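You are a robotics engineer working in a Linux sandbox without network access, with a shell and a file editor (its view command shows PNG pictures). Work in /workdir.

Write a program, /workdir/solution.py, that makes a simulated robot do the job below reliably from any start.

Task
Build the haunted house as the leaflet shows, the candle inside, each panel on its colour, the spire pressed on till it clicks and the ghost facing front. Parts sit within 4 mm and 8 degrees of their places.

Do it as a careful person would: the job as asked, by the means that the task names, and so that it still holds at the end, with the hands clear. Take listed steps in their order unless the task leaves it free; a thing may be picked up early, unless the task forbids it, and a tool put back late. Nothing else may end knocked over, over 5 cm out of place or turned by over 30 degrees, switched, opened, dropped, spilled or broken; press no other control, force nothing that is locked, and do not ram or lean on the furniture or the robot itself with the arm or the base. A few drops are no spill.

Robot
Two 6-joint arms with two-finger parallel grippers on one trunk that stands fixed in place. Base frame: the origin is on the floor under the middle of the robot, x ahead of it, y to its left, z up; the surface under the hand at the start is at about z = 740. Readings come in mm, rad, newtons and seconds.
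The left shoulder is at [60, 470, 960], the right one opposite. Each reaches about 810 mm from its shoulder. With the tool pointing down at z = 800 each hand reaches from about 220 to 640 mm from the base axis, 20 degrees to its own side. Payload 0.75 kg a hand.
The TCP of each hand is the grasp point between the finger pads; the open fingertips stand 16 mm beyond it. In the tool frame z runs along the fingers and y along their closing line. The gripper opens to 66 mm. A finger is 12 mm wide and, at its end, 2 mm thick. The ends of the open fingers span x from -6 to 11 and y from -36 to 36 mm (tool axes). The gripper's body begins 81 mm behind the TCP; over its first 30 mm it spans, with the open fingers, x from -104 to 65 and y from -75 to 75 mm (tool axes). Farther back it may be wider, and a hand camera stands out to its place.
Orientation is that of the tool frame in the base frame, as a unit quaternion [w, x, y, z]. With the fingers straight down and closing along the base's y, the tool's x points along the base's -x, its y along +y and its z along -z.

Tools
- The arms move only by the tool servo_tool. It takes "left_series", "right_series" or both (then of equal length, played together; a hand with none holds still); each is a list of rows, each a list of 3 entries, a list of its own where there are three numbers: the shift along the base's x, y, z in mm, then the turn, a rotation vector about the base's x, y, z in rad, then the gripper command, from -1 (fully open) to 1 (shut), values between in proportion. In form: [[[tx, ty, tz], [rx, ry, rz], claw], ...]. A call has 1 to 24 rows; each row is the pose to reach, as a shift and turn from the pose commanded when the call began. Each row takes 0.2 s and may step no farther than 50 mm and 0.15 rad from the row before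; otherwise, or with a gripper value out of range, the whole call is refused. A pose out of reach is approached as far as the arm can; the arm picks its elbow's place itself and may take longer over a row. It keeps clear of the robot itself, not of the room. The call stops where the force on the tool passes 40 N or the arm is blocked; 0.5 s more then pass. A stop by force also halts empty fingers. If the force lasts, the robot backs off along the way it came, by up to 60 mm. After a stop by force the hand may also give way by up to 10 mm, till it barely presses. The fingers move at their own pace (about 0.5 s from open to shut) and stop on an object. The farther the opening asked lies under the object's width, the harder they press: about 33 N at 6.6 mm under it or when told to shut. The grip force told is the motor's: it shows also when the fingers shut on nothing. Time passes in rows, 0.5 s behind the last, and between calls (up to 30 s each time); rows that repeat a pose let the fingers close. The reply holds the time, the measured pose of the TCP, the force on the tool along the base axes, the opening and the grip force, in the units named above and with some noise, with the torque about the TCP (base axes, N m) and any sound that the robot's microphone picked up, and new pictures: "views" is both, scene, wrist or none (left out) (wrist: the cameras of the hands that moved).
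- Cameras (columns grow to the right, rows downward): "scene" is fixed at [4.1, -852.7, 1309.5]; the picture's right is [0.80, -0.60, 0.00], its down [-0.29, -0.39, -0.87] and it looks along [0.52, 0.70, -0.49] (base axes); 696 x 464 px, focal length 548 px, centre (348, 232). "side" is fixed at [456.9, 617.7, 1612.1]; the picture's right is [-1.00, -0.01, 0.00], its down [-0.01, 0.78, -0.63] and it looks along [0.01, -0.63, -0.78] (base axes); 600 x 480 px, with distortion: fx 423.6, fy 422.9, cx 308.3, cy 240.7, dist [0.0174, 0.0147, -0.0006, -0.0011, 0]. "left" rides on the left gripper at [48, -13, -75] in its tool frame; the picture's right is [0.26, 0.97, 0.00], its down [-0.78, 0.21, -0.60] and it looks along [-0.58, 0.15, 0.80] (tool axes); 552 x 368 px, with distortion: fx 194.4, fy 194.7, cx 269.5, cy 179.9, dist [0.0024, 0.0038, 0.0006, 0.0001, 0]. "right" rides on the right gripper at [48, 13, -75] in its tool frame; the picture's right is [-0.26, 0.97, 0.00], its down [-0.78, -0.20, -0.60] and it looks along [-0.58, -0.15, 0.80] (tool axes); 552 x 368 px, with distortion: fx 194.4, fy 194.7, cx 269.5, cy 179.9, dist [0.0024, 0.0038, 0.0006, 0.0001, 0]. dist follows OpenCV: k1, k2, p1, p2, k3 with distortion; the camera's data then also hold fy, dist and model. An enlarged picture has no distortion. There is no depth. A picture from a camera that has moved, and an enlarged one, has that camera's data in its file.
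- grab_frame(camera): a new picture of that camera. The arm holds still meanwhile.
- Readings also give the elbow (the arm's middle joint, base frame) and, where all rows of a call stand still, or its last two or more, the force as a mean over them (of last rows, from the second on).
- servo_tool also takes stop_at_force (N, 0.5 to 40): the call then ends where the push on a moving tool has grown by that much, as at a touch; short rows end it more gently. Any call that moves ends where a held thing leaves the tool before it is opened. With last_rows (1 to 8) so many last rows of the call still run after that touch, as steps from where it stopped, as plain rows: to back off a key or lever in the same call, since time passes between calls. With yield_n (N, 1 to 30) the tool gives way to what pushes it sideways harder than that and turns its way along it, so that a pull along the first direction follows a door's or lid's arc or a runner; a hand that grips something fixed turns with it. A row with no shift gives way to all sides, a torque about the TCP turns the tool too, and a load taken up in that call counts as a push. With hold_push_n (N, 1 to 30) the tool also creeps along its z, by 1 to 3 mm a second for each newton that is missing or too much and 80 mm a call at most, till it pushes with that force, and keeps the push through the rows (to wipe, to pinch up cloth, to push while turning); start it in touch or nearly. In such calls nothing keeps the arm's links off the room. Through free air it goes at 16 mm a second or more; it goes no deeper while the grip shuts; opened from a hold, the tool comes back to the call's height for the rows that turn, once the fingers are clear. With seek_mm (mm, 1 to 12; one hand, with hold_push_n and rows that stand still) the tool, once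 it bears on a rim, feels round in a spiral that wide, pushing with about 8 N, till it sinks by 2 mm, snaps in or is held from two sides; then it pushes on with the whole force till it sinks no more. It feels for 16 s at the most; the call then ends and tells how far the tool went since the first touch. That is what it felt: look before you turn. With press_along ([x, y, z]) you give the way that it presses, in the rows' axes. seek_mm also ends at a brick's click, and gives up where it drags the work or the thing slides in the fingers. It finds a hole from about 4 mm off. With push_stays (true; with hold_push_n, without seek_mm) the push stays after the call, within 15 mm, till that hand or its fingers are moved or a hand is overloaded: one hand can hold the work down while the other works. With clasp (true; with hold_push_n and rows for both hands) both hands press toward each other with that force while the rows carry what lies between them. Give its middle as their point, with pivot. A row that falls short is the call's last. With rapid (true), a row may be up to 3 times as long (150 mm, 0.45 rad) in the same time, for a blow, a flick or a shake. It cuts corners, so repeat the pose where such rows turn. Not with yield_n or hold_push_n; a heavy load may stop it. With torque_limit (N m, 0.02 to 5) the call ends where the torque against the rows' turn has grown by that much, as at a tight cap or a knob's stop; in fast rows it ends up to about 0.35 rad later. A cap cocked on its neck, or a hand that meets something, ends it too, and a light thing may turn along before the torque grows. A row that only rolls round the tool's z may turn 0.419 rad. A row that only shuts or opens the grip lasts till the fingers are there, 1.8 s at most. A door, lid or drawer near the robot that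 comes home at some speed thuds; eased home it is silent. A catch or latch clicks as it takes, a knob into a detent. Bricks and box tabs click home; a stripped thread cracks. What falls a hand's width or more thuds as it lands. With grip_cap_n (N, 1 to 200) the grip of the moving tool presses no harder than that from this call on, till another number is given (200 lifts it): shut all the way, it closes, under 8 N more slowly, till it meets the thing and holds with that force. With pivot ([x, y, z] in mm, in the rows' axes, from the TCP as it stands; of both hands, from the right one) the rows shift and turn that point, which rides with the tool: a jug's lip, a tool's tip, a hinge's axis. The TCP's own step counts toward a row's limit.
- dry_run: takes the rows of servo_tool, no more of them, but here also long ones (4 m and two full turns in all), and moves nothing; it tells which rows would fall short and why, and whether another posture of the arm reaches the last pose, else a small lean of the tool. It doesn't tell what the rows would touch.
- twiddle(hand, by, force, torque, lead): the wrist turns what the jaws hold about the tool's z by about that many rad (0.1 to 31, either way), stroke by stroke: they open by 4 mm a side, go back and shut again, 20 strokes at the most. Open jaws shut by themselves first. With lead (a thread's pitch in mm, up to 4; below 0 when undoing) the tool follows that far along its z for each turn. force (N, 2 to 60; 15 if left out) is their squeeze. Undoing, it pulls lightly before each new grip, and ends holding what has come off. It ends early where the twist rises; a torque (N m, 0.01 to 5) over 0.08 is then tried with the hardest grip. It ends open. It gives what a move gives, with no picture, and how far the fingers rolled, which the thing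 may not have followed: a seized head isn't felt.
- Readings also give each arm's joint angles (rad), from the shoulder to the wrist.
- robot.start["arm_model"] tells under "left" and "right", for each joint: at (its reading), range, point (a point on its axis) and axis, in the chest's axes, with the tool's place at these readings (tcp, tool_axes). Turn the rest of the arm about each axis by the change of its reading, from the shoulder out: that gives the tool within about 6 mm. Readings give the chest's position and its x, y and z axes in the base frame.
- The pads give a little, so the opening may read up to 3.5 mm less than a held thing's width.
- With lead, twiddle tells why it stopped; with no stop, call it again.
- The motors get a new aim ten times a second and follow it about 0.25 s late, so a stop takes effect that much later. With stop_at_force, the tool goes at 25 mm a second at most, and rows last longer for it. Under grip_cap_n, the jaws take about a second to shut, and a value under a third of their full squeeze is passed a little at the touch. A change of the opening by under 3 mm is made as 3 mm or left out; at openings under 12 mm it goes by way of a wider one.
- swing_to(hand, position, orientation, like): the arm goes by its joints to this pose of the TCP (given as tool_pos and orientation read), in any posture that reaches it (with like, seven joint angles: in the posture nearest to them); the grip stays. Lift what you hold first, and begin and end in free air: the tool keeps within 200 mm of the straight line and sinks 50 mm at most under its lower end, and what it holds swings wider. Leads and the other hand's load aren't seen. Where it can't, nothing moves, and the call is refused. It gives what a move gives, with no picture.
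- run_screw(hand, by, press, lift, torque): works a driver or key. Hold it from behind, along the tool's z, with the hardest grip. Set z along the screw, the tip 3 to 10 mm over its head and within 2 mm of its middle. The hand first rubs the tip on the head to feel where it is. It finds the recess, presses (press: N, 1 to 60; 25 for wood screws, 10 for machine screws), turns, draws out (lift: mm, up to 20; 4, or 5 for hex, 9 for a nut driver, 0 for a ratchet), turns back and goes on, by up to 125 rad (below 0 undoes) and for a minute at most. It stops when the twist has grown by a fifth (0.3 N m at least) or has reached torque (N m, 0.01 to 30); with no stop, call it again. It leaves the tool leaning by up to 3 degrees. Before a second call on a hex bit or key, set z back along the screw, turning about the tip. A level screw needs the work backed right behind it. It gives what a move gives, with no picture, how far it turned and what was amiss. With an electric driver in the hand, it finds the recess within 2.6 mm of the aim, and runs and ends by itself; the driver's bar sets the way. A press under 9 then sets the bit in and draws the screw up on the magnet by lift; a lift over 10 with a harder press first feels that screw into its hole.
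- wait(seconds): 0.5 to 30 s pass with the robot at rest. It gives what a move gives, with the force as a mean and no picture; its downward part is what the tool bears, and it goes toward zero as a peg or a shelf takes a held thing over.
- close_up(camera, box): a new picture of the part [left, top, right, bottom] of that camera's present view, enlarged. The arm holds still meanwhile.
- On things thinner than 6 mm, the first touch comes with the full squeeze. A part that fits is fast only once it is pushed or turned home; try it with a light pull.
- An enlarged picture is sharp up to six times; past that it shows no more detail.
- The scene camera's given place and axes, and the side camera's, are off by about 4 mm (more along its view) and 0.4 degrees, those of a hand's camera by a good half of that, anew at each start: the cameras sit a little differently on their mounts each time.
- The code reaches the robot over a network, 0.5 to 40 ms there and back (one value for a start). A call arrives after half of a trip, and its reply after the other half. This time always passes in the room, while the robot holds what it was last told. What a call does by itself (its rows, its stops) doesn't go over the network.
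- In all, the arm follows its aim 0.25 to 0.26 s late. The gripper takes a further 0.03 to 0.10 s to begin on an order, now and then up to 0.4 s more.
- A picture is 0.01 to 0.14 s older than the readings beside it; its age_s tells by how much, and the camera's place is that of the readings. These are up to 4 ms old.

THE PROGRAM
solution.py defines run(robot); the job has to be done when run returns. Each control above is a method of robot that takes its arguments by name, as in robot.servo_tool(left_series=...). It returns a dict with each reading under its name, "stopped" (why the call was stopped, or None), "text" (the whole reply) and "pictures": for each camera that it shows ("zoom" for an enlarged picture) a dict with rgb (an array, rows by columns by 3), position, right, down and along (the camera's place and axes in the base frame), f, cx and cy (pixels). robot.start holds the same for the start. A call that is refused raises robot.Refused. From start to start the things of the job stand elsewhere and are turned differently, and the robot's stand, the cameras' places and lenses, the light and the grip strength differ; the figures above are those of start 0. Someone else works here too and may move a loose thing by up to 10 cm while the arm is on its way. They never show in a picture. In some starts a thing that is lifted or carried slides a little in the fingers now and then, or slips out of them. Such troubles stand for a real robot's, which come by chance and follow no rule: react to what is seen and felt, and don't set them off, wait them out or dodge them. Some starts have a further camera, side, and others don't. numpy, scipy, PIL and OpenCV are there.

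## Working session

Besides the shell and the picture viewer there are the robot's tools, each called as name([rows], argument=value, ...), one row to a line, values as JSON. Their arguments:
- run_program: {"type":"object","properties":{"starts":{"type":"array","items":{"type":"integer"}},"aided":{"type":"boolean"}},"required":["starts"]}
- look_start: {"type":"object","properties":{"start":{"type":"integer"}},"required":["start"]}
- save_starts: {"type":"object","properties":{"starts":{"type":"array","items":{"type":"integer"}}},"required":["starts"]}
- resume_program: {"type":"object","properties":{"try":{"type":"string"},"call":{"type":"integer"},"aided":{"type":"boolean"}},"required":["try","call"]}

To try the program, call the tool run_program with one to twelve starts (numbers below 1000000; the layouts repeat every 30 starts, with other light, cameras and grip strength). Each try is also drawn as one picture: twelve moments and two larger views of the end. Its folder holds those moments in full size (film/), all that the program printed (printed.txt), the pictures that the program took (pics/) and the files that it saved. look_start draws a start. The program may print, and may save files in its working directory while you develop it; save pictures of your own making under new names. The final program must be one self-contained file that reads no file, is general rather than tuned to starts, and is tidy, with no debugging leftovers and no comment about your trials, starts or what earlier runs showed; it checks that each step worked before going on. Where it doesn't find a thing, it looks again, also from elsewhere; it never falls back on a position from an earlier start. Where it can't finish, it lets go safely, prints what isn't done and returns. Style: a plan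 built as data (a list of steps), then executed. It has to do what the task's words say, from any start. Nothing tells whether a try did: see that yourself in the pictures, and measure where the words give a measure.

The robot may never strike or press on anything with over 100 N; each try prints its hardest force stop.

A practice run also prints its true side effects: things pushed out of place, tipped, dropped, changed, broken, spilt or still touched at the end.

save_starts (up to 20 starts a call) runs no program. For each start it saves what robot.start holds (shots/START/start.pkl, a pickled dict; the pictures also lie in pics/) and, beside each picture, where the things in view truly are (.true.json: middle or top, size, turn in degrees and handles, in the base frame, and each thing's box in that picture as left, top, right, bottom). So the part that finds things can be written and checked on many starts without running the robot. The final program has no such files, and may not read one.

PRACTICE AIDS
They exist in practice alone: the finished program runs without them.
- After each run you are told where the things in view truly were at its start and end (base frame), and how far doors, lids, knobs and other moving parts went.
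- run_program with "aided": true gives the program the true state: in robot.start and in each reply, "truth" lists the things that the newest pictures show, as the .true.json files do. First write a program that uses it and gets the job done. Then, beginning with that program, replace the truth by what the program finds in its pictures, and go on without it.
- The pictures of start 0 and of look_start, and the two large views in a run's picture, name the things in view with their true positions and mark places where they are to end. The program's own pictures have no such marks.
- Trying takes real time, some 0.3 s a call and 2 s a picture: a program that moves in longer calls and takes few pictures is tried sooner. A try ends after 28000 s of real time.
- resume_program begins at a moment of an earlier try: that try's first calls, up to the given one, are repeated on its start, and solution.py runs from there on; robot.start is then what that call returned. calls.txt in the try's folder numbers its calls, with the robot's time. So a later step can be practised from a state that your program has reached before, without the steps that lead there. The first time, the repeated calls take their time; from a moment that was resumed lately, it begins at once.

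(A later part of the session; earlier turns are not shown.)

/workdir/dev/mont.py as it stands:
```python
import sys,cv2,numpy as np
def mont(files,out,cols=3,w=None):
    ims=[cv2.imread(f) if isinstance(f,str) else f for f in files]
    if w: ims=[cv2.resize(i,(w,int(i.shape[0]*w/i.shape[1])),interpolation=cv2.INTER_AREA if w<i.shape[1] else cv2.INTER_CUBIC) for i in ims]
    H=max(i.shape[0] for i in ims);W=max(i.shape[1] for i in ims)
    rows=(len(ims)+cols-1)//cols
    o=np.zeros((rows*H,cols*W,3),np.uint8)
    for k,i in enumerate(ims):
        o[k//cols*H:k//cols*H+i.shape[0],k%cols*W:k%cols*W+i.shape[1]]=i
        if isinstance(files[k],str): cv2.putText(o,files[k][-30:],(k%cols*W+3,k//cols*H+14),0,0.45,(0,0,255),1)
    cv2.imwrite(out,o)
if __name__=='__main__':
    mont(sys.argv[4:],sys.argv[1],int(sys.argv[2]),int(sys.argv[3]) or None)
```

run_program(starts=[207,208,209,210,211,212,213,214,215,216,217,218])

```text
start 207: the program ran to its end; ended at 1476 s after 925 calls; force stops 0; side effects: none; picture: runs/041_start207/film.png
truly, at the start (base frame, mm): haunted house base middle [492.0, 88.0, 761.0], turned -6.0 degrees; battery candle middle [331.0, 331.0, 767.0], turned 47.0 degrees; corner post middle [624.0, -115.0, 810.0], turned -96.0 degrees; corner post middle [618.0, -172.0, 810.0], turned -96.0 degrees; corner post middle [612.0, -230.0, 810.0], turned -96.0 degrees; corner post middle [606.0, -288.0, 810.0], turned -96.0 degrees; door panel middle [589.0, 479.0, 795.0], turned -89.0 degrees; bat panel middle [493.0, 477.0, 795.0], turned -89.0 degrees; cat panel middle [637.0, 480.0, 795.0], turned -89.0 degrees; web panel middle [541.0, 478.0, 795.0], turned -89.0 degrees; ceiling plate middle [333.0, 512.0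, 784.0], turned -153.0 degrees; house roof middle [365.0, -156.0, 775.0], turned -108.0 degrees; bare tree middle [641.0, 356.0, 811.0], turned -89.0 degrees; little ghost middle [500.0, -357.0, 773.0], turned 178.0 degrees; picket fence middle [497.0, 353.0, 773.0], turned -89.0 degrees; picket fence middle [569.0, 354.0, 773.0], turned -89.0 degrees
truly, at the end (base frame, mm): haunted house base middle [343.0, 122.0, 761.0], turned 5.0 degrees; battery candle middle [340.0, 162.0, 785.0], turned 21.0 degrees; corner post middle [294.0, 107.0, 822.0], turned 5.0 degrees; corner post middle [394.0, 116.0, 822.0], turned 5.0 degrees; corner post middle [286.0, 207.0, 822.0], turned 5.0 degrees; corner post middle [386.0, 216.0, 822.0], turned -85.0 degrees; door panel middle [344.0, 112.0, 821.0], turned 5.0 degrees; bat panel middle [390.0, 165.0, 821.0], turned -85.0 degrees; cat panel middle [290.0, 157.0, 821.0], turned -85.0 degrees; web panel middle [335.0, 211.0, 821.0], turned 5.0 degrees; ceiling plate middle [340.0, 162.0, 916.0], turned 94.0 degrees; house roof middle [339.0, 161.0, 913.0], turned 5.0 degrees; bare tree middle [232.0, 152.0, 823.0], turned 5.0 degrees; little ghost middle [451.0, 105.0, 792.0], turned 4.0 degrees; picket fence middle [266.0, 20.0, 785.0], turned -175.0 degrees; picket fence middle [436.0, 34.0, 785.0], turned 5.0 degrees
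the purple panel is not where it was; trying again
the spire is not where it was; trying again
The haunted house is built.
time 1496 cpu 119

start 208: the program ran to its end; ended at 1430 s after 866 calls; force stops 0; side effects: none; picture: runs/041_start208/film.png
truly, at the start (base frame, mm): haunted house base middle [501.0, -8.0, 761.0], turned -70.0 degrees; battery candle middle [316.0, 204.0, 767.0], turned -87.0 degrees; corner post middle [580.0, -240.0, 810.0], turned -85.0 degrees; corner post middle [585.0, -298.0, 810.0], turned -85.0 degrees; corner post middle [590.0, -356.0, 810.0], turned -85.0 degrees; corner post middle [595.0, -414.0, 810.0], turned -85.0 degrees; door panel middle [546.0, 410.0, 795.0], turned -77.0 degrees; bat panel middle [453.0, 387.0, 795.0], turned -77.0 degrees; cat panel middle [593.0, 421.0, 795.0], turned -77.0 degrees; web panel middle [500.0, 399.0, 795.0], turned -77.0 degrees; ceiling plate middle [321.0, 342.0, 784.0], turned 80.0 degrees; house roof middle [356.0, -334.0, 775.0], turned -16.0 degrees; bare tree middle [624.0, 301.0, 811.0], turned -77.0 degrees; little ghost middle [525.0, -390.0, 780.0], turned -85.0 degrees; picket fence middle [484.0, 267.0, 773.0], turned -77.0 degrees; picket fence middle [554.0, 284.0, 773.0], turned -77.0 degrees
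truly, at the end (base frame, mm): haunted house base middle [370.0, 45.0, 761.0], turned -58.0 degrees; battery candle middle [403.0, 66.0, 785.0], turned 21.0 degrees; corner post middle [335.0, 82.0, 822.0], turned -59.0 degrees; corner post middle [387.0, -3.0, 822.0], turned -58.0 degrees; corner post middle [420.0, 134.0, 822.0], turned -149.0 degrees; corner post middle [473.0, 49.0, 822.0], turned -150.0 degrees; door panel middle [361.0, 40.0, 821.0], turned -58.0 degrees; bat panel middle [429.0, 23.0, 821.0], turned -149.0 degrees; cat panel middle [377.0, 108.0, 821.0], turned 31.0 degrees; web panel middle [447.0, 92.0, 821.0], turned -58.0 degrees; ceiling plate middle [404.0, 65.0, 916.0], turned -59.0 degrees; house roof middle [404.0, 64.0, 913.0], turned 121.0 degrees; bare tree middle [347.0, 157.0, 823.0], turned -58.0 degrees; little ghost middle [404.0, -59.0, 792.0], turned -59.0 degrees; picket fence middle [244.0, 67.0, 785.0], turned 122.0 degrees; picket fence middle [333.0, -77.0, 785.0], turned 122.0 degrees
the candle is not where it was; trying again
The haunted house is built.
time 1495 cpu 112

start 209: the program ran to its end; ended at 1481 s after 931 calls; force stops 0; side effects: none; picture: runs/041_start209/film.png
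truly, at the start (base frame, mm): haunted house base middle [512.0, -25.0, 761.0], turned 101.0 degrees; battery candle middle [321.0, 148.0, 767.0], turned 160.0 degrees; corner post middle [570.0, -265.0, 810.0], turned -85.0 degrees; corner post middle [576.0, -322.0, 810.0], turned -85.0 degrees; corner post middle [581.0, -380.0, 810.0], turned -85.0 degrees; corner post middle [587.0, -438.0, 810.0], turned -85.0 degrees; door panel middle [533.0, 380.0, 795.0], turned -74.0 degrees; bat panel middle [441.0, 354.0, 795.0], turned -74.0 degrees; cat panel middle [579.0, 393.0, 795.0], turned -74.0 degrees; web panel middle [487.0, 367.0, 795.0], turned -74.0 degrees; ceiling plate middle [307.0, 380.0, 784.0], turned 92.0 degrees; house roof middle [354.0, -313.0, 775.0], turned 55.0 degrees; bare tree middle [616.0, 274.0, 811.0], turned -74.0 degrees; little ghost middle [535.0, -520.0, 754.0], turned -167.0 degrees; picket fence middle [477.0, 235.0, 773.0], turned -74.0 degrees; picket fence middle [546.0, 255.0, 773.0], turned -74.0 degrees
truly, at the end (base frame, mm): haunted house base middle [361.0, 15.0, 761.0], turned 96.0 degrees; battery candle middle [321.0, 12.0, 785.0], turned -151.0 degrees; corner post middle [377.0, -34.0, 822.0], turned 6.0 degrees; corner post middle [366.0, 66.0, 822.0], turned 6.0 degrees; corner post middle [277.0, -44.0, 822.0], turned 5.0 degrees; corner post middle [267.0, 56.0, 822.0], turned 6.0 degrees; door panel middle [371.0, 17.0, 821.0], turned 96.0 degrees; bat panel middle [317.0, 60.0, 821.0], turned 6.0 degrees; cat panel middle [327.0, -38.0, 821.0], turned 6.0 degrees; web panel middle [272.0, 6.0, 821.0], turned -84.0 degrees; ceiling plate middle [321.0, 11.0, 916.0], turned -84.0 degrees; house roof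 middle [321.0, 11.0, 913.0], turned -174.0 degrees; bare tree middle [332.0, -96.0, 823.0], turned -84.0 degrees; little ghost middle [375.0, 123.0, 792.0], turned 96.0 degrees; picket fence middle [465.0, -59.0, 785.0], turned 96.0 degrees; picket fence middle [447.0, 109.0, 785.0], turned -84.0 degrees
the green panel has slid in the fingers; trying again
the roof has slid in the fingers; trying again
The haunted house is built.
time 1580 cpu 121

start 210: the program ran to its end; ended at 1338 s after 835 calls; force stops 0; side effects: none; picture: runs/041_start210/film.png
truly, at the start (base frame, mm): haunted house base middle [445.0, -40.0, 761.0], turned -25.0 degrees; battery candle middle [304.0, 161.0, 767.0], turned -84.0 degrees; corner post middle [587.0, -282.0, 810.0], turned -89.0 degrees; corner post middle [588.0, -340.0, 810.0], turned -89.0 degrees; corner post middle [590.0, -398.0, 810.0], turned -89.0 degrees; corner post middle [591.0, -456.0, 810.0], turned -89.0 degrees; door panel middle [546.0, 362.0, 795.0], turned -91.0 degrees; bat panel middle [450.0, 364.0, 795.0], turned -91.0 degrees; cat panel middle [594.0, 362.0, 795.0], turned -91.0 degrees; web panel middle [498.0, 363.0, 795.0], turned -91.0 degrees; ceiling plate middle [331.0, 291.0, 784.0], turned -96.0 degrees; house roof middle [353.0, -418.0, 775.0], turned 167.0 degrees; bare tree middle [595.0, 238.0, 811.0], turned -91.0 degrees; little ghost middle [579.0, -542.0, 773.0], turned -34.0 degrees; picket fence middle [451.0, 240.0, 773.0], turned -91.0 degrees; picket fence middle [523.0, 239.0, 773.0], turned -91.0 degrees
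truly, at the end (base frame, mm): haunted house base middle [388.0, 19.0, 761.0], turned -17.0 degrees; battery candle middle [400.0, 58.0, 785.0], turned -171.0 degrees; corner post middle [338.0, 24.0, 822.0], turned -18.0 degrees; corner post middle [433.0, -6.0, 822.0], turned -17.0 degrees; corner post middle [367.0, 120.0, 822.0], turned 73.0 degrees; corner post middle [463.0, 90.0, 822.0], turned -107.0 degrees; door panel middle [385.0, 9.0, 821.0], turned 163.0 degrees; bat panel middle [448.0, 42.0, 821.0], turned 73.0 degrees; cat panel middle [353.0, 72.0, 821.0], turned -107.0 degrees; web panel middle [415.0, 105.0, 821.0], turned -17.0 degrees; ceiling plate middle [400.0, 57.0, 916.0], turned -17.0 degrees; house roof middle [401.0, 58.0, 913.0], turned -17.0 degrees; bare tree middle [297.0, 89.0, 823.0], turned -17.0 degrees; little ghost middle [482.0, -37.0, 792.0], turned -18.0 degrees; picket fence middle [279.0, -47.0, 785.0], turned -17.0 degrees; picket fence middle [441.0, -97.0, 785.0], turned -17.0 degrees
the fence 2 is not where it was; trying again
The haunted house is built.
time 1384 cpu 110

start 211: the program ran to its end; ended at 1827 s after 1159 calls; force stops 0; side effects: none; picture: runs/041_start211/film.png
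truly, at the start (base frame, mm): haunted house base middle [413.0, -73.0, 761.0], turned 88.0 degrees; battery candle middle [456.0, 117.0, 767.0], turned -112.0 degrees; corner post middle [627.0, -316.0, 810.0], turned -101.0 degrees; corner post middle [616.0, -373.0, 810.0], turned -101.0 degrees; corner post middle [605.0, -429.0, 810.0], turned -101.0 degrees; corner post middle [594.0, -486.0, 810.0], turned -101.0 degrees; door panel middle [627.0, 276.0, 795.0], turned -89.0 degrees; bat panel middle [531.0, 275.0, 795.0], turned -89.0 degrees; cat panel middle [675.0, 277.0, 795.0], turned -89.0 degrees; web panel middle [579.0, 276.0, 795.0], turned -89.0 degrees; ceiling plate middle [391.0, 416.0, 784.0], turned -93.0 degrees; house roof middle [380.0, -444.0, 775.0], turned -110.0 degrees; bare tree middle [679.0, 153.0, 811.0], turned -89.0 degrees; little ghost middle [523.0, -555.0, 754.0], turned 172.0 degrees; picket fence middle [535.0, 151.0, 773.0], turned -89.0 degrees; picket fence middle [607.0, 152.0, 773.0], turned -89.0 degrees
truly, at the end (base frame, mm): haunted house base middle [414.0, -72.0, 761.0], turned 89.0 degrees; battery candle middle [374.0, -72.0, 785.0], turned -74.0 degrees; corner post middle [423.0, -123.0, 822.0], turned -1.0 degrees; corner post middle [426.0, -22.0, 822.0], turned -1.0 degrees; corner post middle [323.0, -121.0, 822.0], turned -1.0 degrees; corner post middle [325.0, -20.0, 822.0], turned -1.0 degrees; door panel middle [425.0, -73.0, 821.0], turned -92.0 degrees; bat panel middle [376.0, -21.0, 821.0], turned 179.0 degrees; cat panel middle [373.0, -121.0, 821.0], turned -1.0 degrees; web panel middle [324.0, -71.0, 821.0], turned -91.0 degrees; ceiling plate middle [374.0, -71.0, 916.0], turned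 89.0 degrees; house roof middle [374.0, -71.0, 913.0], turned -91.0 degrees; bare tree middle [372.0, -179.0, 823.0], turned -91.0 degrees; little ghost middle [442.0, 33.0, 792.0], turned 89.0 degrees; picket fence middle [508.0, -160.0, 785.0], turned -91.0 degrees; picket fence middle [511.0, 10.0, 785.0], turned -91.0 degrees
the tree does not go in; trying again
the tree does not go in; trying again
the tree has slid in the fingers; trying again
the tree does not go in; trying again
the tree has slid in the fingers; trying again
the fence 1 has slid in the fingers; trying again
The haunted house is built.
time 1908 cpu 126

start 212: the program ran to its end; ended at 1444 s after 880 calls; force stops 0; side effects: none; picture: runs/041_start212/film.png
truly, at the start (base frame, mm): haunted house base middle [447.0, -37.0, 761.0], turned -91.0 degrees; battery candle middle [328.0, 182.0, 767.0], turned 171.0 degrees; corner post middle [554.0, -246.0, 810.0], turned -86.0 degrees; corner post middle [558.0, -304.0, 810.0], turned -86.0 degrees; corner post middle [562.0, -361.0, 810.0], turned -86.0 degrees; corner post middle [567.0, -419.0, 810.0], turned -86.0 degrees; door panel middle [580.0, 397.0, 795.0], turned -101.0 degrees; bat panel middle [486.0, 416.0, 795.0], turned -101.0 degrees; cat panel middle [627.0, 387.0, 795.0], turned -101.0 degrees; web panel middle [533.0, 406.0, 795.0], turned -101.0 degrees; ceiling plate middle [334.0, 376.0, 784.0], turned -94.0 degrees; house roof middle [322.0, -397.0, 775.0], turned -168.0 degrees; bare tree middle [605.0, 265.0, 811.0], turned -101.0 degrees; little ghost middle [498.0, -395.0, 780.0], turned -86.0 degrees; picket fence middle [464.0, 294.0, 773.0], turned -101.0 degrees; picket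 fence middle [534.0, 279.0, 773.0], turned -101.0 degrees
truly, at the end (base frame, mm): haunted house base middle [358.0, 46.0, 761.0], turned -82.0 degrees; battery candle middle [397.0, 52.0, 785.0], turned -84.0 degrees; corner post middle [341.0, 94.0, 822.0], turned 8.0 degrees; corner post middle [355.0, -5.0, 822.0], turned 8.0 degrees; corner post middle [440.0, 108.0, 822.0], turned 97.0 degrees; corner post middle [454.0, 9.0, 822.0], turned -82.0 degrees; door panel middle [348.0, 45.0, 821.0], turned 98.0 degrees; bat panel middle [405.0, 1.0, 821.0], turned 8.0 degrees; cat panel middle [390.0, 101.0, 821.0], turned 8.0 degrees; web panel middle [447.0, 58.0, 821.0], turned -82.0 degrees; ceiling plate middle [399.0, 51.0, 916.0], turned 98.0 degrees; house roof middle [399.0, 51.0, 913.0], turned -82.0 degrees; bare tree middle [382.0, 158.0, 823.0], turned -82.0 degrees; little ghost middle [348.0, -63.0, 792.0], turned -82.0 degrees; picket fence middle [252.0, 117.0, 785.0], turned -82.0 degrees; picket fence middle [275.0, -52.0, 785.0], turned -82.0 degrees
the pumpkin is not where it was; trying again
the roof slipped out; trying again
the roof has slid in the fingers; trying again
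The haunted house is built.
time 1523 cpu 126

start 213: the program ran to its end; ended at 1405 s after 849 calls; force stops 0; side effects: none; picture: runs/041_start213/film.png
truly, at the start (base frame, mm): haunted house base middle [474.0, -57.0, 761.0], turned -70.0 degrees; battery candle middle [280.0, 123.0, 767.0], turned -93.0 degrees; corner post middle [601.0, -284.0, 810.0], turned -95.0 degrees; corner post middle [596.0, -342.0, 810.0], turned -95.0 degrees; corner post middle [590.0, -400.0, 810.0], turned -95.0 degrees; corner post middle [585.0, -457.0, 810.0], turned -95.0 degrees; door panel middle [565.0, 348.0, 795.0], turned -97.0 degrees; bat panel middle [470.0, 359.0, 795.0], turned -97.0 degrees; cat panel middle [613.0, 342.0, 795.0], turned -97.0 degrees; web panel middle [517.0, 353.0, 795.0], turned -97.0 degrees; ceiling plate middle [338.0, 343.0, 784.0], turned -3.0 degrees; house roof middle [370.0, -473.0, 775.0], turned 81.0 degrees; bare tree middle [601.0, 219.0, 811.0], turned -97.0 degrees; little ghost middle [514.0, -540.0, 773.0], turned -147.0 degrees; picket fence middle [458.0, 235.0, 773.0], turned -97.0 degrees; picket fence middle [529.0, 227.0, 773.0], turned -97.0 degrees
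truly, at the end (base frame, mm): haunted house base middle [355.0, 53.0, 761.0], turned -57.0 degrees; battery candle middle [389.0, 77.0, 785.0], turned -108.0 degrees; corner post middle [319.0, 89.0, 822.0], turned -57.0 degrees; corner post middle [374.0, 6.0, 822.0], turned -56.0 degrees; corner post middle [403.0, 145.0, 822.0], turned -146.0 degrees; corner post middle [458.0, 61.0, 822.0], turned 33.0 degrees; door panel middle [347.0, 48.0, 821.0], turned -57.0 degrees; bat panel middle [416.0, 33.0, 821.0], turned -147.0 degrees; cat panel middle [361.0, 117.0, 821.0], turned 33.0 degrees; web panel middle [431.0, 103.0, 821.0], turned -56.0 degrees; ceiling plate middle [389.0, 74.0, 916.0], turned -56.0 degrees; house roof middle [388.0, 74.0, 913.0], turned -146.0 degrees; bare tree middle [329.0, 166.0, 823.0], turned -56.0 degrees; little ghost middle [392.0, -49.0, 792.0], turned -57.0 degrees; picket fence middle [229.0, 72.0, 785.0], turned -56.0 degrees; picket fence middle [323.0, -70.0, 785.0], turned 123.0 degrees
the spire is not where it was; trying again
The haunted house is built.
time 1405 cpu 115

start 214: the program ran to its end; ended at 1520 s after 948 calls; force stops 0; side effects: none; picture: runs/041_start214/film.png
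truly, at the start (base frame, mm): haunted house base middle [459.0, -9.0, 761.0], turned 84.0 degrees; battery candle middle [333.0, 218.0, 767.0], turned 50.0 degrees; corner post middle [632.0, -273.0, 810.0], turned -98.0 degrees; corner post middle [624.0, -330.0, 810.0], turned -98.0 degrees; corner post middle [615.0, -387.0, 810.0], turned -98.0 degrees; corner post middle [607.0, -445.0, 810.0], turned -98.0 degrees; door panel middle [573.0, 397.0, 795.0], turned -101.0 degrees; bat panel middle [479.0, 416.0, 795.0], turned -101.0 degrees; cat panel middle [621.0, 388.0, 795.0], turned -101.0 degrees; web panel middle [526.0, 406.0, 795.0], turned -101.0 degrees; ceiling plate middle [330.0, 358.0, 784.0], turned -103.0 degrees; house roof middle [408.0, -344.0, 775.0], turned -173.0 degrees; bare tree middle [599.0, 266.0, 811.0], turned -101.0 degrees; little ghost middle [513.0, -510.0, 754.0], turned -8.0 degrees; picket fence middle [458.0, 294.0, 773.0], turned -101.0 degrees; picket fence middle [528.0, 280.0, 773.0], turned -101.0 degrees
truly, at the end (base frame, mm): haunted house base middle [372.0, 48.0, 761.0], turned 80.0 degrees; battery candle middle [331.0, 56.0, 785.0], turned 144.0 degrees; corner post middle [373.0, -4.0, 822.0], turned -10.0 degrees; corner post middle [390.0, 95.0, 822.0], turned -10.0 degrees; corner post middle [274.0, 14.0, 822.0], turned -10.0 degrees; corner post middle [292.0, 112.0, 822.0], turned -11.0 degrees; door panel middle [382.0, 46.0, 821.0], turned 80.0 degrees; bat panel middle [341.0, 103.0, 821.0], turned 170.0 degrees; cat panel middle [323.0, 6.0, 821.0], turned -10.0 degrees; web panel middle [282.0, 63.0, 821.0], turned 80.0 degrees; ceiling plate middle [333.0, 55.0, 916.0], turned 170.0 degrees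; house roof middle [332.0, 55.0, 913.0], turned 170.0 degrees; bare tree middle [313.0, -52.0, 823.0], turned -101.0 degrees; little ghost middle [415.0, 147.0, 792.0], turned 80.0 degrees; picket fence middle [450.0, -53.0, 785.0], turned 80.0 degrees; picket fence middle [480.0, 114.0, 785.0], turned -100.0 degrees
The haunted house is built.
time 1492 cpu 125

start 215: the program ran to its end; ended at 1467 s after 907 calls; force stops 0; side effects: none; picture: runs/041_start215/film.png
truly, at the start (base frame, mm): haunted house base middle [529.0, 35.0, 761.0], turned -104.0 degrees; battery candle middle [383.0, 261.0, 767.0], turned 61.0 degrees; corner post middle [620.0, -178.0, 810.0], turned -90.0 degrees; corner post middle [620.0, -236.0, 810.0], turned -90.0 degrees; corner post middle [620.0, -294.0, 810.0], turned -90.0 degrees; corner post middle [620.0, -352.0, 810.0], turned -90.0 degrees; door panel middle [591.0, 423.0, 795.0], turned -82.0 degrees; bat panel middle [496.0, 409.0, 795.0], turned -82.0 degrees; cat panel middle [638.0, 430.0, 795.0], turned -82.0 degrees; web panel middle [543.0, 416.0, 795.0], turned -82.0 degrees; ceiling plate middle [357.0, 403.0, 784.0], turned 178.0 degrees; house roof middle [401.0, -374.0, 775.0], turned -138.0 degrees; bare tree middle [659.0, 308.0, 811.0], turned -82.0 degrees; little ghost middle [578.0, -439.0, 773.0], turned 37.0 degrees; picket fence middle [516.0, 287.0, 773.0], turned -82.0 degrees; picket fence middle [587.0, 297.0, 773.0], turned -82.0 degrees
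truly, at the end (base frame, mm): haunted house base middle [408.0, 81.0, 761.0], turned -100.0 degrees; battery candle middle [447.0, 75.0, 785.0], turned -37.0 degrees; corner post middle [407.0, 132.0, 822.0], turned -9.0 degrees; corner post middle [389.0, 34.0, 822.0], turned -10.0 degrees; corner post middle [506.0, 114.0, 822.0], turned -11.0 degrees; corner post middle [488.0, 15.0, 822.0], turned -102.0 degrees; door panel middle [398.0, 83.0, 821.0], turned -100.0 degrees; bat panel middle [439.0, 25.0, 821.0], turned 169.0 degrees; cat panel middle [457.0, 123.0, 821.0], turned -11.0 degrees; web panel middle [497.0, 65.0, 821.0], turned 80.0 degrees; ceiling plate middle [448.0, 74.0, 916.0], turned 79.0 degrees; house roof middle [448.0, 74.0, 913.0], turned 80.0 degrees; bare tree middle [467.0, 180.0, 823.0], turned -100.0 degrees; little ghost middle [364.0, -18.0, 792.0], turned -101.0 degrees; picket fence middle [331.0, 182.0, 785.0], turned -100.0 degrees; picket fence middle [299.0, 15.0, 785.0], turned 80.0 degrees
the roof slipped out; trying again
the ghost is not where it was; trying again
The haunted house is built.
time 1423 cpu 116

start 216: the program ran to its end; ended at 1410 s after 868 calls; force stops 0; side effects: none; picture: runs/041_start216/film.png
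truly, at the start (base frame, mm): haunted house base middle [486.0, -90.0, 761.0], turned -78.0 degrees; battery candle middle [325.0, 113.0, 767.0], turned -28.0 degrees; corner post middle [624.0, -375.0, 810.0], turned -100.0 degrees; corner post middle [615.0, -432.0, 810.0], turned -100.0 degrees; corner post middle [605.0, -489.0, 810.0], turned -100.0 degrees; corner post middle [595.0, -546.0, 810.0], turned -100.0 degrees; door panel middle [568.0, 301.0, 795.0], turned -89.0 degrees; bat panel middle [472.0, 298.0, 795.0], turned -89.0 degrees; cat panel middle [616.0, 302.0, 795.0], turned -89.0 degrees; web panel middle [520.0, 299.0, 795.0], turned -89.0 degrees; ceiling plate middle [328.0, 243.0, 784.0], turned -80.0 degrees; house roof middle [373.0, -427.0, 775.0], turned -111.0 degrees; bare tree middle [621.0, 178.0, 811.0], turned -89.0 degrees; little ghost middle [534.0, -506.0, 780.0], turned -100.0 degrees; picket fence middle [477.0, 175.0, 773.0], turned -89.0 degrees; picket fence middle [549.0, 176.0, 773.0], turned -89.0 degrees
truly, at the end (base frame, mm): haunted house base middle [367.0, -50.0, 761.0], turned -75.0 degrees; battery candle middle [405.0, -39.0, 785.0], turned -60.0 degrees; corner post middle [345.0, -4.0, 822.0], turned 15.0 degrees; corner post middle [371.0, -100.0, 822.0], turned -75.0 degrees; corner post middle [442.0, 22.0, 822.0], turned -75.0 degrees; corner post middle [467.0, -75.0, 822.0], turned -76.0 degrees; door panel middle [358.0, -52.0, 821.0], turned -75.0 degrees; bat panel middle [420.0, -87.0, 821.0], turned -165.0 degrees; cat panel middle [394.0, 9.0, 821.0], turned 15.0 degrees; web panel middle [454.0, -26.0, 821.0], turned 105.0 degrees; ceiling plate middle [406.0, -40.0, 916.0], turned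 15.0 degrees; house roof middle [406.0, -40.0, 913.0], turned 15.0 degrees; bare tree middle [378.0, 65.0, 823.0], turned -74.0 degrees; little ghost middle [371.0, -159.0, 792.0], turned -75.0 degrees; picket fence middle [254.0, 8.0, 785.0], turned -75.0 degrees; picket fence middle [298.0, -157.0, 785.0], turned -75.0 degrees
The haunted house is built.
time 1506 cpu 116

start 217: the program ran to its end; ended at 1501 s after 933 calls; force stops 0; side effects: none; picture: runs/041_start217/film.png
truly, at the start (base frame, mm): haunted house base middle [423.0, 6.0, 761.0], turned 81.0 degrees; battery candle middle [311.0, 234.0, 767.0], turned 11.0 degrees; corner post middle [581.0, -215.0, 810.0], turned -75.0 degrees; corner post middle [596.0, -271.0, 810.0], turned -75.0 degrees; corner post middle [611.0, -327.0, 810.0], turned -75.0 degrees; corner post middle [626.0, -383.0, 810.0], turned -75.0 degrees; door panel middle [589.0, 371.0, 795.0], turned -93.0 degrees; bat panel middle [493.0, 376.0, 795.0], turned -93.0 degrees; cat panel middle [637.0, 368.0, 795.0], turned -93.0 degrees; web panel middle [541.0, 373.0, 795.0], turned -93.0 degrees; ceiling plate middle [356.0, 415.0, 784.0], turned -34.0 degrees; house roof middle [321.0, -391.0, 775.0], turned -91.0 degrees; bare tree middle [632.0, 244.0, 811.0], turned -93.0 degrees; little ghost middle [554.0, -372.0, 780.0], turned -75.0 degrees; picket fence middle [488.0, 252.0, 773.0], turned -93.0 degrees; picket fence middle [560.0, 248.0, 773.0], turned -93.0 degrees
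truly, at the end (base frame, mm): haunted house base middle [424.0, 6.0, 761.0], turned 81.0 degrees; battery candle middle [385.0, 13.0, 785.0], turned -12.0 degrees; corner post middle [426.0, -45.0, 822.0], turned -9.0 degrees; corner post middle [442.0, 54.0, 822.0], turned -9.0 degrees; corner post middle [327.0, -29.0, 822.0], turned -9.0 degrees; corner post middle [343.0, 70.0, 822.0], turned -9.0 degrees; door panel middle [434.0, 4.0, 821.0], turned -99.0 degrees; bat panel middle [393.0, 62.0, 821.0], turned -9.0 degrees; cat panel middle [377.0, -37.0, 821.0], turned -9.0 degrees; web panel middle [335.0, 20.0, 821.0], turned -99.0 degrees; ceiling plate middle [384.0, 12.0, 916.0], turned 81.0 degrees; house roof middle [384.0, 13.0, 913.0], turned -99.0 degrees; bare tree middle [368.0, -94.0, 823.0], turned -99.0 degrees; little ghost middle [465.0, 107.0, 792.0], turned 81.0 degrees; picket fence middle [504.0, -93.0, 785.0], turned -99.0 degrees; picket fence middle [531.0, 75.0, 785.0], turned -99.0 degrees
the ghost does not show in the hand; trying again
the ghost does not show in the hand; trying again
the tree is not where it was; trying again
the tree is not where it was; trying again
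the tree is not where it was; trying again
the fence 1 has slid in the fingers; trying again
The haunted house is built.
time 1497 cpu 117

start 218: the program ran to its end; ended at 1389 s after 843 calls; force stops 0; side effects: none; picture: runs/041_start218/film.png
truly, at the start (base frame, mm): haunted house base middle [401.0, -45.0, 761.0], turned -2.0 degrees; battery candle middle [287.0, 132.0, 767.0], turned -107.0 degrees; corner post middle [577.0, -325.0, 810.0], turned -92.0 degrees; corner post middle [575.0, -383.0, 810.0], turned -92.0 degrees; corner post middle [572.0, -441.0, 810.0], turned -92.0 degrees; corner post middle [570.0, -499.0, 810.0], turned -92.0 degrees; door panel middle [557.0, 302.0, 795.0], turned -85.0 degrees; bat panel middle [462.0, 294.0, 795.0], turned -85.0 degrees; cat panel middle [605.0, 306.0, 795.0], turned -85.0 degrees; web panel middle [510.0, 298.0, 795.0], turned -85.0 degrees; ceiling plate middle [352.0, 385.0, 784.0], turned 93.0 degrees; house roof middle [371.0, -403.0, 775.0], turned 2.0 degrees; bare tree middle [618.0, 183.0, 811.0], turned -85.0 degrees; little ghost middle [504.0, -467.0, 780.0], turned -92.0 degrees; picket fence middle [475.0, 171.0, 773.0], turned -85.0 degrees; picket fence middle [546.0, 177.0, 773.0], turned -85.0 degrees
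truly, at the end (base frame, mm): haunted house base middle [386.0, -11.0, 761.0], turned -1.0 degrees; battery candle middle [386.0, 29.0, 785.0], turned -176.0 degrees; corner post middle [336.0, -20.0, 822.0], turned -2.0 degrees; corner post middle [436.0, -22.0, 822.0], turned -1.0 degrees; corner post middle [338.0, 80.0, 822.0], turned -2.0 degrees; corner post middle [438.0, 78.0, 822.0], turned 89.0 degrees; door panel middle [386.0, -21.0, 821.0], turned -1.0 degrees; bat panel middle [437.0, 28.0, 821.0], turned 89.0 degrees; cat panel middle [337.0, 30.0, 821.0], turned 89.0 degrees; web panel middle [388.0, 79.0, 821.0], turned -1.0 degrees; ceiling plate middle [387.0, 29.0, 916.0], turned -91.0 degrees; house roof middle [387.0, 29.0, 913.0], turned 179.0 degrees; bare tree middle [279.0, 31.0, 823.0], turned -1.0 degrees; little ghost middle [491.0, -38.0, 792.0], turned -1.0 degrees; picket fence middle [299.0, -105.0, 785.0], turned -1.0 degrees; picket fence middle [469.0, -108.0, 785.0], turned -1.0 degrees
The haunted house is built.
time 1424 cpu 111
```

```bash
cd /workdir; cat dev/ends.sh; bash dev/ends.sh /tmp/m.png 041 207 208 209 210 211 212 213 214 215 216 217 218; grep -A400 "===== install tree" runs/041_start211/log.txt | grep -v " p[0-9]* " | cut -c1-170 | head -120
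```

```text
#!/bin/bash
# ends.sh OUT RUN starts... : last three pictures of the program and the last film frame
out=$1; run=$2; shift; shift; F=""
for s in "$@"; do F="$F $(ls runs/${run}_start$s/pics/*.png | sort -V | tail -3 | tr '\n' ' ') $(ls runs/${run}_start$s/film/11_*)"; done
python dev/mont.py $out 4 450 $F
1151 ===== install tree 673 cpu 92
1151 route tree 5.1 14.0 [('left', array([ 318.,   -2., 1071.]), array([ 0.,  0., 75.])), ('right', array([ 367., -181.,  772.]), array([ 0.,  0., 30.]))]
1152 stops [np.float64(110.0), 40.0]
1161 reach miss [-1.3  0.3 -0. ] [-0.1  0.1 -0.1]
1162 grip 5.1 [-1.3  0.  -0.   0.  -0.1 -0. ]
1164 lifted [-1.6 -0.  29.5] [-0.3  0.1 -2.8]
1183 stops [np.float64(110.0), 40.0]
1203 reach miss [ 1.4 -0.6  0.1] [-0.   0.6  0. ]
1205 grip 4.8 [ 1.4 -0.   0.2 -0.  -0.3  0. ]
1226 miss 16 [ -1.7  -1.4 -17.6] [ 0.   0.3 -0.2]
1228 miss 10 [ -0.   -1.3 -10.9] [ 0.2 -0.1 -0.3]
1229 miss 6 [-0.5 -0.7 -6.9] [-0.3  0.1  0. ]
1230 miss 3 [-3.7 -0.6 -4.5] [-0.1  0.4  0.4]
1232 miss 16 [ -2.3   0.  -18.9] [-0.2  0.4  0.5]
1235 miss 10 [ -1.8  -2.7 -13. ] [-0.1  0.5  0. ]
1237 miss 6 [ 0.4 -1.1 -7.3] [-0.3  0.4 -0.3]
1238 miss 3 [-2.3 -0.2 -4.3] [-0.2  0.4  0.2]
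1240 miss 16 [ -0.2  -0.5 -17.8] [-0.1  0.5 -0.2]
1243 miss 10 [ -2.7  -1.6 -12.7] [-0.3  0.9  0.2]
1244 miss 6 [-1.7 -0.6 -7.9] [-0.4  0.4  0.2]
1245 miss 3 [-1.6 -0.9 -5.1] [-0.   0.5 -0.2]
1247 miss 16 [ -0.7  -1.4 -17.7] [-0.2  0.3 -0. ]
1249 miss 10 [ -2.1  -2.5 -12.7] [-0.3  0.6 -0.3]
1251 miss 6 [-2.  -1.5 -8.7] [-0.4  0.4  0. ]
1252 miss 3 [-1.3 -0.5 -3.5] [-0.2  0.2  0.3]
1255    at 0 left [ 4.5  2.7 12.5] [-5.5 -4.8 16.9]
1260    at 0 left [ 4.4  2.7 12.3] [-1.7 -0.2 21.7]
1264    at 0 left [ 4.3  2.5 11.7] [-0.6 -1.1 23.2]
1272 miss 16 [ -0.3  -0.  -16.5] [-0.2  0.3 -0.1]
1274 miss 10 [  0.8   1.1 -12.6] [ 0.9 -0.2  0.2]
1275 miss 6 [-2.3 -0.7 -7.7] [-0.1  0.5 -0.1]
1276 miss 3 [-0.9 -0.8 -3.9] [-0.3  0.3 -0.1]
1278    at 0 left [ 4.3  2.5 12.2] [-6.  -4.3 16.6]
1282    at 0 left [ 4.5  3.  12.1] [-2.4 -2.3 22.7]
1286    at 0 left [ 4.5  3.3 11.9] [-1.1 -2.4 26.5]
1291 TROUBLE the tree does not go in
1291 route tree 0.6 14.0 [('right', array([ 367., -182.,  772.]), array([-1.,  0., 29.]))]
1299 miss 16 [ -2.5  -1.7 -17.5] [-0.1  0.5  0.2]
1301 miss 10 [ -2.1  -2.2 -11.6] [ 0.   0.6 -0.1]
1303 miss 6 [-0.1 -1.1 -6.6] [-0.3  0.1  0.1]
1304 miss 3 [-1.6 -1.2 -4.3] [-0.1  0.6 -0. ]
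1307 miss 16 [ -0.5  -0.4 -17.9] [-0.2  0.3  0.1]
1309 miss 10 [ -2.2  -1.7 -12.4] [-0.2  0.5 -0. ]
1310 miss 6 [-1.7 -0.6 -6.9] [-0.2  0.5  0.2]
1311 miss 3 [ 1.   0.  -3.8] [-0.2 -0.   0. ]
1314    at 0 left [ 4.3  2.6 12.1] [-7.4 -6.3 17.4]
1317    at 0 left [ 4.2  2.8 11.9] [-1.4 -0.5 21.9]
1322    at 0 left [ 4.4  2.9 11.8] [-2.  -0.5 25. ]
1329 miss 16 [ -1.1  -0.8 -15.9] [-0.3 -0.1  0.1]
1332 miss 10 [ -3.    0.4 -12.2] [2.5 0.3 0.3]
1333 miss 6 [-2.7 -1.4 -7.9] [-0.2  0.4  0.1]
1334 miss 3 [-1.  -1.3 -4.4] [-0.3  0.4 -0.2]
1337 miss 16 [ -1.7  -0.9 -17.4] [-0.3  0.5  0.1]
1340 miss 10 [ -2.   -1.9 -12.4] [-0.2  0.8 -0.2]
1341 miss 6 [-1.6 -0.6 -8.2] [-0.3  0.4  0.2]
1342 miss 3 [-2.8 -1.4 -5. ] [-0.4  0.4  0.1]
1345 miss 16 [ -0.5  -0.2 -16. ] [-0.1  0.4 -0.1]
1347 miss 10 [ -2.6  -1.6 -12.4] [-0.1  0.7  0. ]
1349 miss 6 [-0.2 -0.2 -7.4] [-0.2  0.2 -0.1]
1350 miss 3 [-1.9 -0.7 -3.7] [-0.1  0.1  0.1]
1351 TROUBLE the tree does not go in
1352 route tree 0.6 14.0 [('right', array([ 367., -182.,  772.]), array([-1.,  0., 29.]))]
1364 miss 16 [ -2.1  -1.  -18.3] [-0.3  0.6  0. ]
1367 miss 10 [ -3.1  -1.5 -11.3] [-0.   0.7  0.1]
1368 miss 6 [-0.9 -0.7 -6.1] [-0.3  0.2  0. ]
1369 miss 3 [ 1.4 -0.3 -1.5] [-0.1 -0.2 -0.1]
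1371 miss 16 [ -4.2  -1.3 -17. ] [-0.3  0.4  0.3]
1374 miss 10 [ -1.3  -1.3 -12.1] [-0.2  0.2  0.2]
1375 miss 6 [-2.9 -1.2 -7.6] [-0.3  0.7 -0. ]
1377 miss 3 [-1.4 -0.5 -3.6] [-0.1  0.5 -0.1]
1379 miss 16 [  0.8  -0.5 -16.7] [-0.3 -0.  -0.1]
1381 miss 10 [ -3.6  -1.3 -12.3] [-0.   0.3  0.3]
1383 miss 6 [-1.3 -0.4 -7.7] [-0.2  0.3  0.2]
1384 miss 3 [-2.2 -0.6 -4.8] [-0.3  0.5  0.1]
1387 miss 16 [ -1.1  -0.7 -17. ] [-0.5  0.1  0.2]
1389 miss 10 [ -1.6  -1.4 -11. ] [-0.1  0.7  0.1]
1390 miss 6 [-2.8 -1.2 -8.6] [-0.3  0.7 -0.1]
1391 miss 3 [-1.3 -0.5 -4. ] [-0.1  0.2  0.1]
1394    at 0 left [ 4.9  2.6 12.4] [-5.6 -3.7 15.4]
1398    at 0 left [ 5.6  2.9 12.5] [-3.4 -1.3 20.7]
1402    at 0 left [ 5.7  2.9 12.3] [-1.7 -1.4 25.3]
1409 miss 16 [ -1.1  -1.7 -16.5] [-0.2 -0.1  0. ]
1412 TROUBLE the tree has slid in the fingers
1412 route tree 0.6 14.0 [('right', array([ 368., -182.,  772.]), array([-1.,  1., 28.]))]
1422 miss 16 [ -4.3  -0.9 -17.8] [-0.2  0.6  0.3]
1425 miss 10 [ -2.3  -0.7 -12.7] [0.1 0.6 0.2]
1427 miss 6 [-3.1 -0.7 -7.6] [-0.1  0.6  0.1]
1428 miss 3 [-0.3 -0.4 -3.1] [-0.3 -0.  -0. ]
1431    at 0 left [ 4.8  2.1 11.9] [-5.  -2.5 16.4]
1433    at 0 left [ 4.8  2.8 11.9] [-1.  -2.5 22.1]
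1436    at 0 left [ 4.8  2.9 11.8] [-0.9 -1.1 26.1]
1442 miss 16 [ -0.3  -0.8 -17.4] [-0.3  0.1  0.1]
1445 miss 10 [ -2.4  -0.3 -11.6] [ 1.6  0.8 -0.2]
1446 miss 6 [-2.2 -1.7 -7.6] [-0.1  0.3  0.1]
1447 miss 3 [-1.2 -0.7 -4. ] [-0.2  0.5  0. ]
1449 miss 16 [ -1.   -0.5 -17.4] [-0.1  0.1  0.1]
1452 miss 10 [ -3.8  -1.4 -13.2] [0.4 0.6 0.2]
1453 miss 6 [-0.6 -0.5 -7.4] [ 0.2  0.2 -0.1]
1454 miss 3 [-3.  -1.3 -4.6] [-0.2  0.4  0.1]
1457 miss 16 [ -0.8  -0.9 -18.1] [-0.3  0.5 -0.1]
1459 miss 10 [ -3.5  -1.4 -11.7] [-0.2  0.9  0.2]
1460 miss 6 [-1.2 -0.3 -8.3] [-0.2  0.4  0.1]
1461 miss 3 [-2.5 -1.1 -5. ] [-0.4  0.6 -0. ]
1464 miss 16 [ -2.5  -0.2 -18.5] [-0.1  0.3  0.4]
1467 miss 10 [ -3.1  -1.4 -13.6] [-0.1  0.9 -0.1]
1468 miss 6 [-1.  -0.7 -6.8] [-0.4  0.2 -0. ]
1469 miss 3 [ 0.1 -0.2 -2.5] [-0.2 -0.3  0.2]
1473    at 0 left [ 4.4  1.9 11.7] [-5.5 -3.2 15.3]
1476    at 0 left [ 4.7  2.3 11.5] [-1.5 -0.2 20.6]
1479    at 0 left [ 4.4  2.3 11.4] [-2.6  0.2 25.4]
1483 TROUBLE the tree does not go in
1484 route tree 0.7 14.0 [('right', array([ 368., -182.,  772.]), array([-0.,  0., 29.]))]
1494 miss 16 [ -2.   -2.3 -17.5] [-0.3  0.3 -0.1]
1497 miss 10 [ -0.8  -1.2 -10.4] [0.2 0.3 0.3]
1498 miss 6 [-2.7 -1.3 -7.2] [-0.1  0.2  0.2]
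1499 miss 3 [-1.1 -1.  -3.6] [-0.1  0.2  0.1]
1502 miss 16 [ -1.5  -1.3 -16.2] [-0.1  0.2 -0.1]
1505 miss 10 [ -1.2  -1.1 -12. ] [-0.1  0.3  0.4]
1506 miss 6 [-2.4 -1.4 -7.8] [-0.2  0.4 -0.2]
1507 miss 3 [-0.9 -0.9 -4. ] [-0.2  0.   0.2]
```

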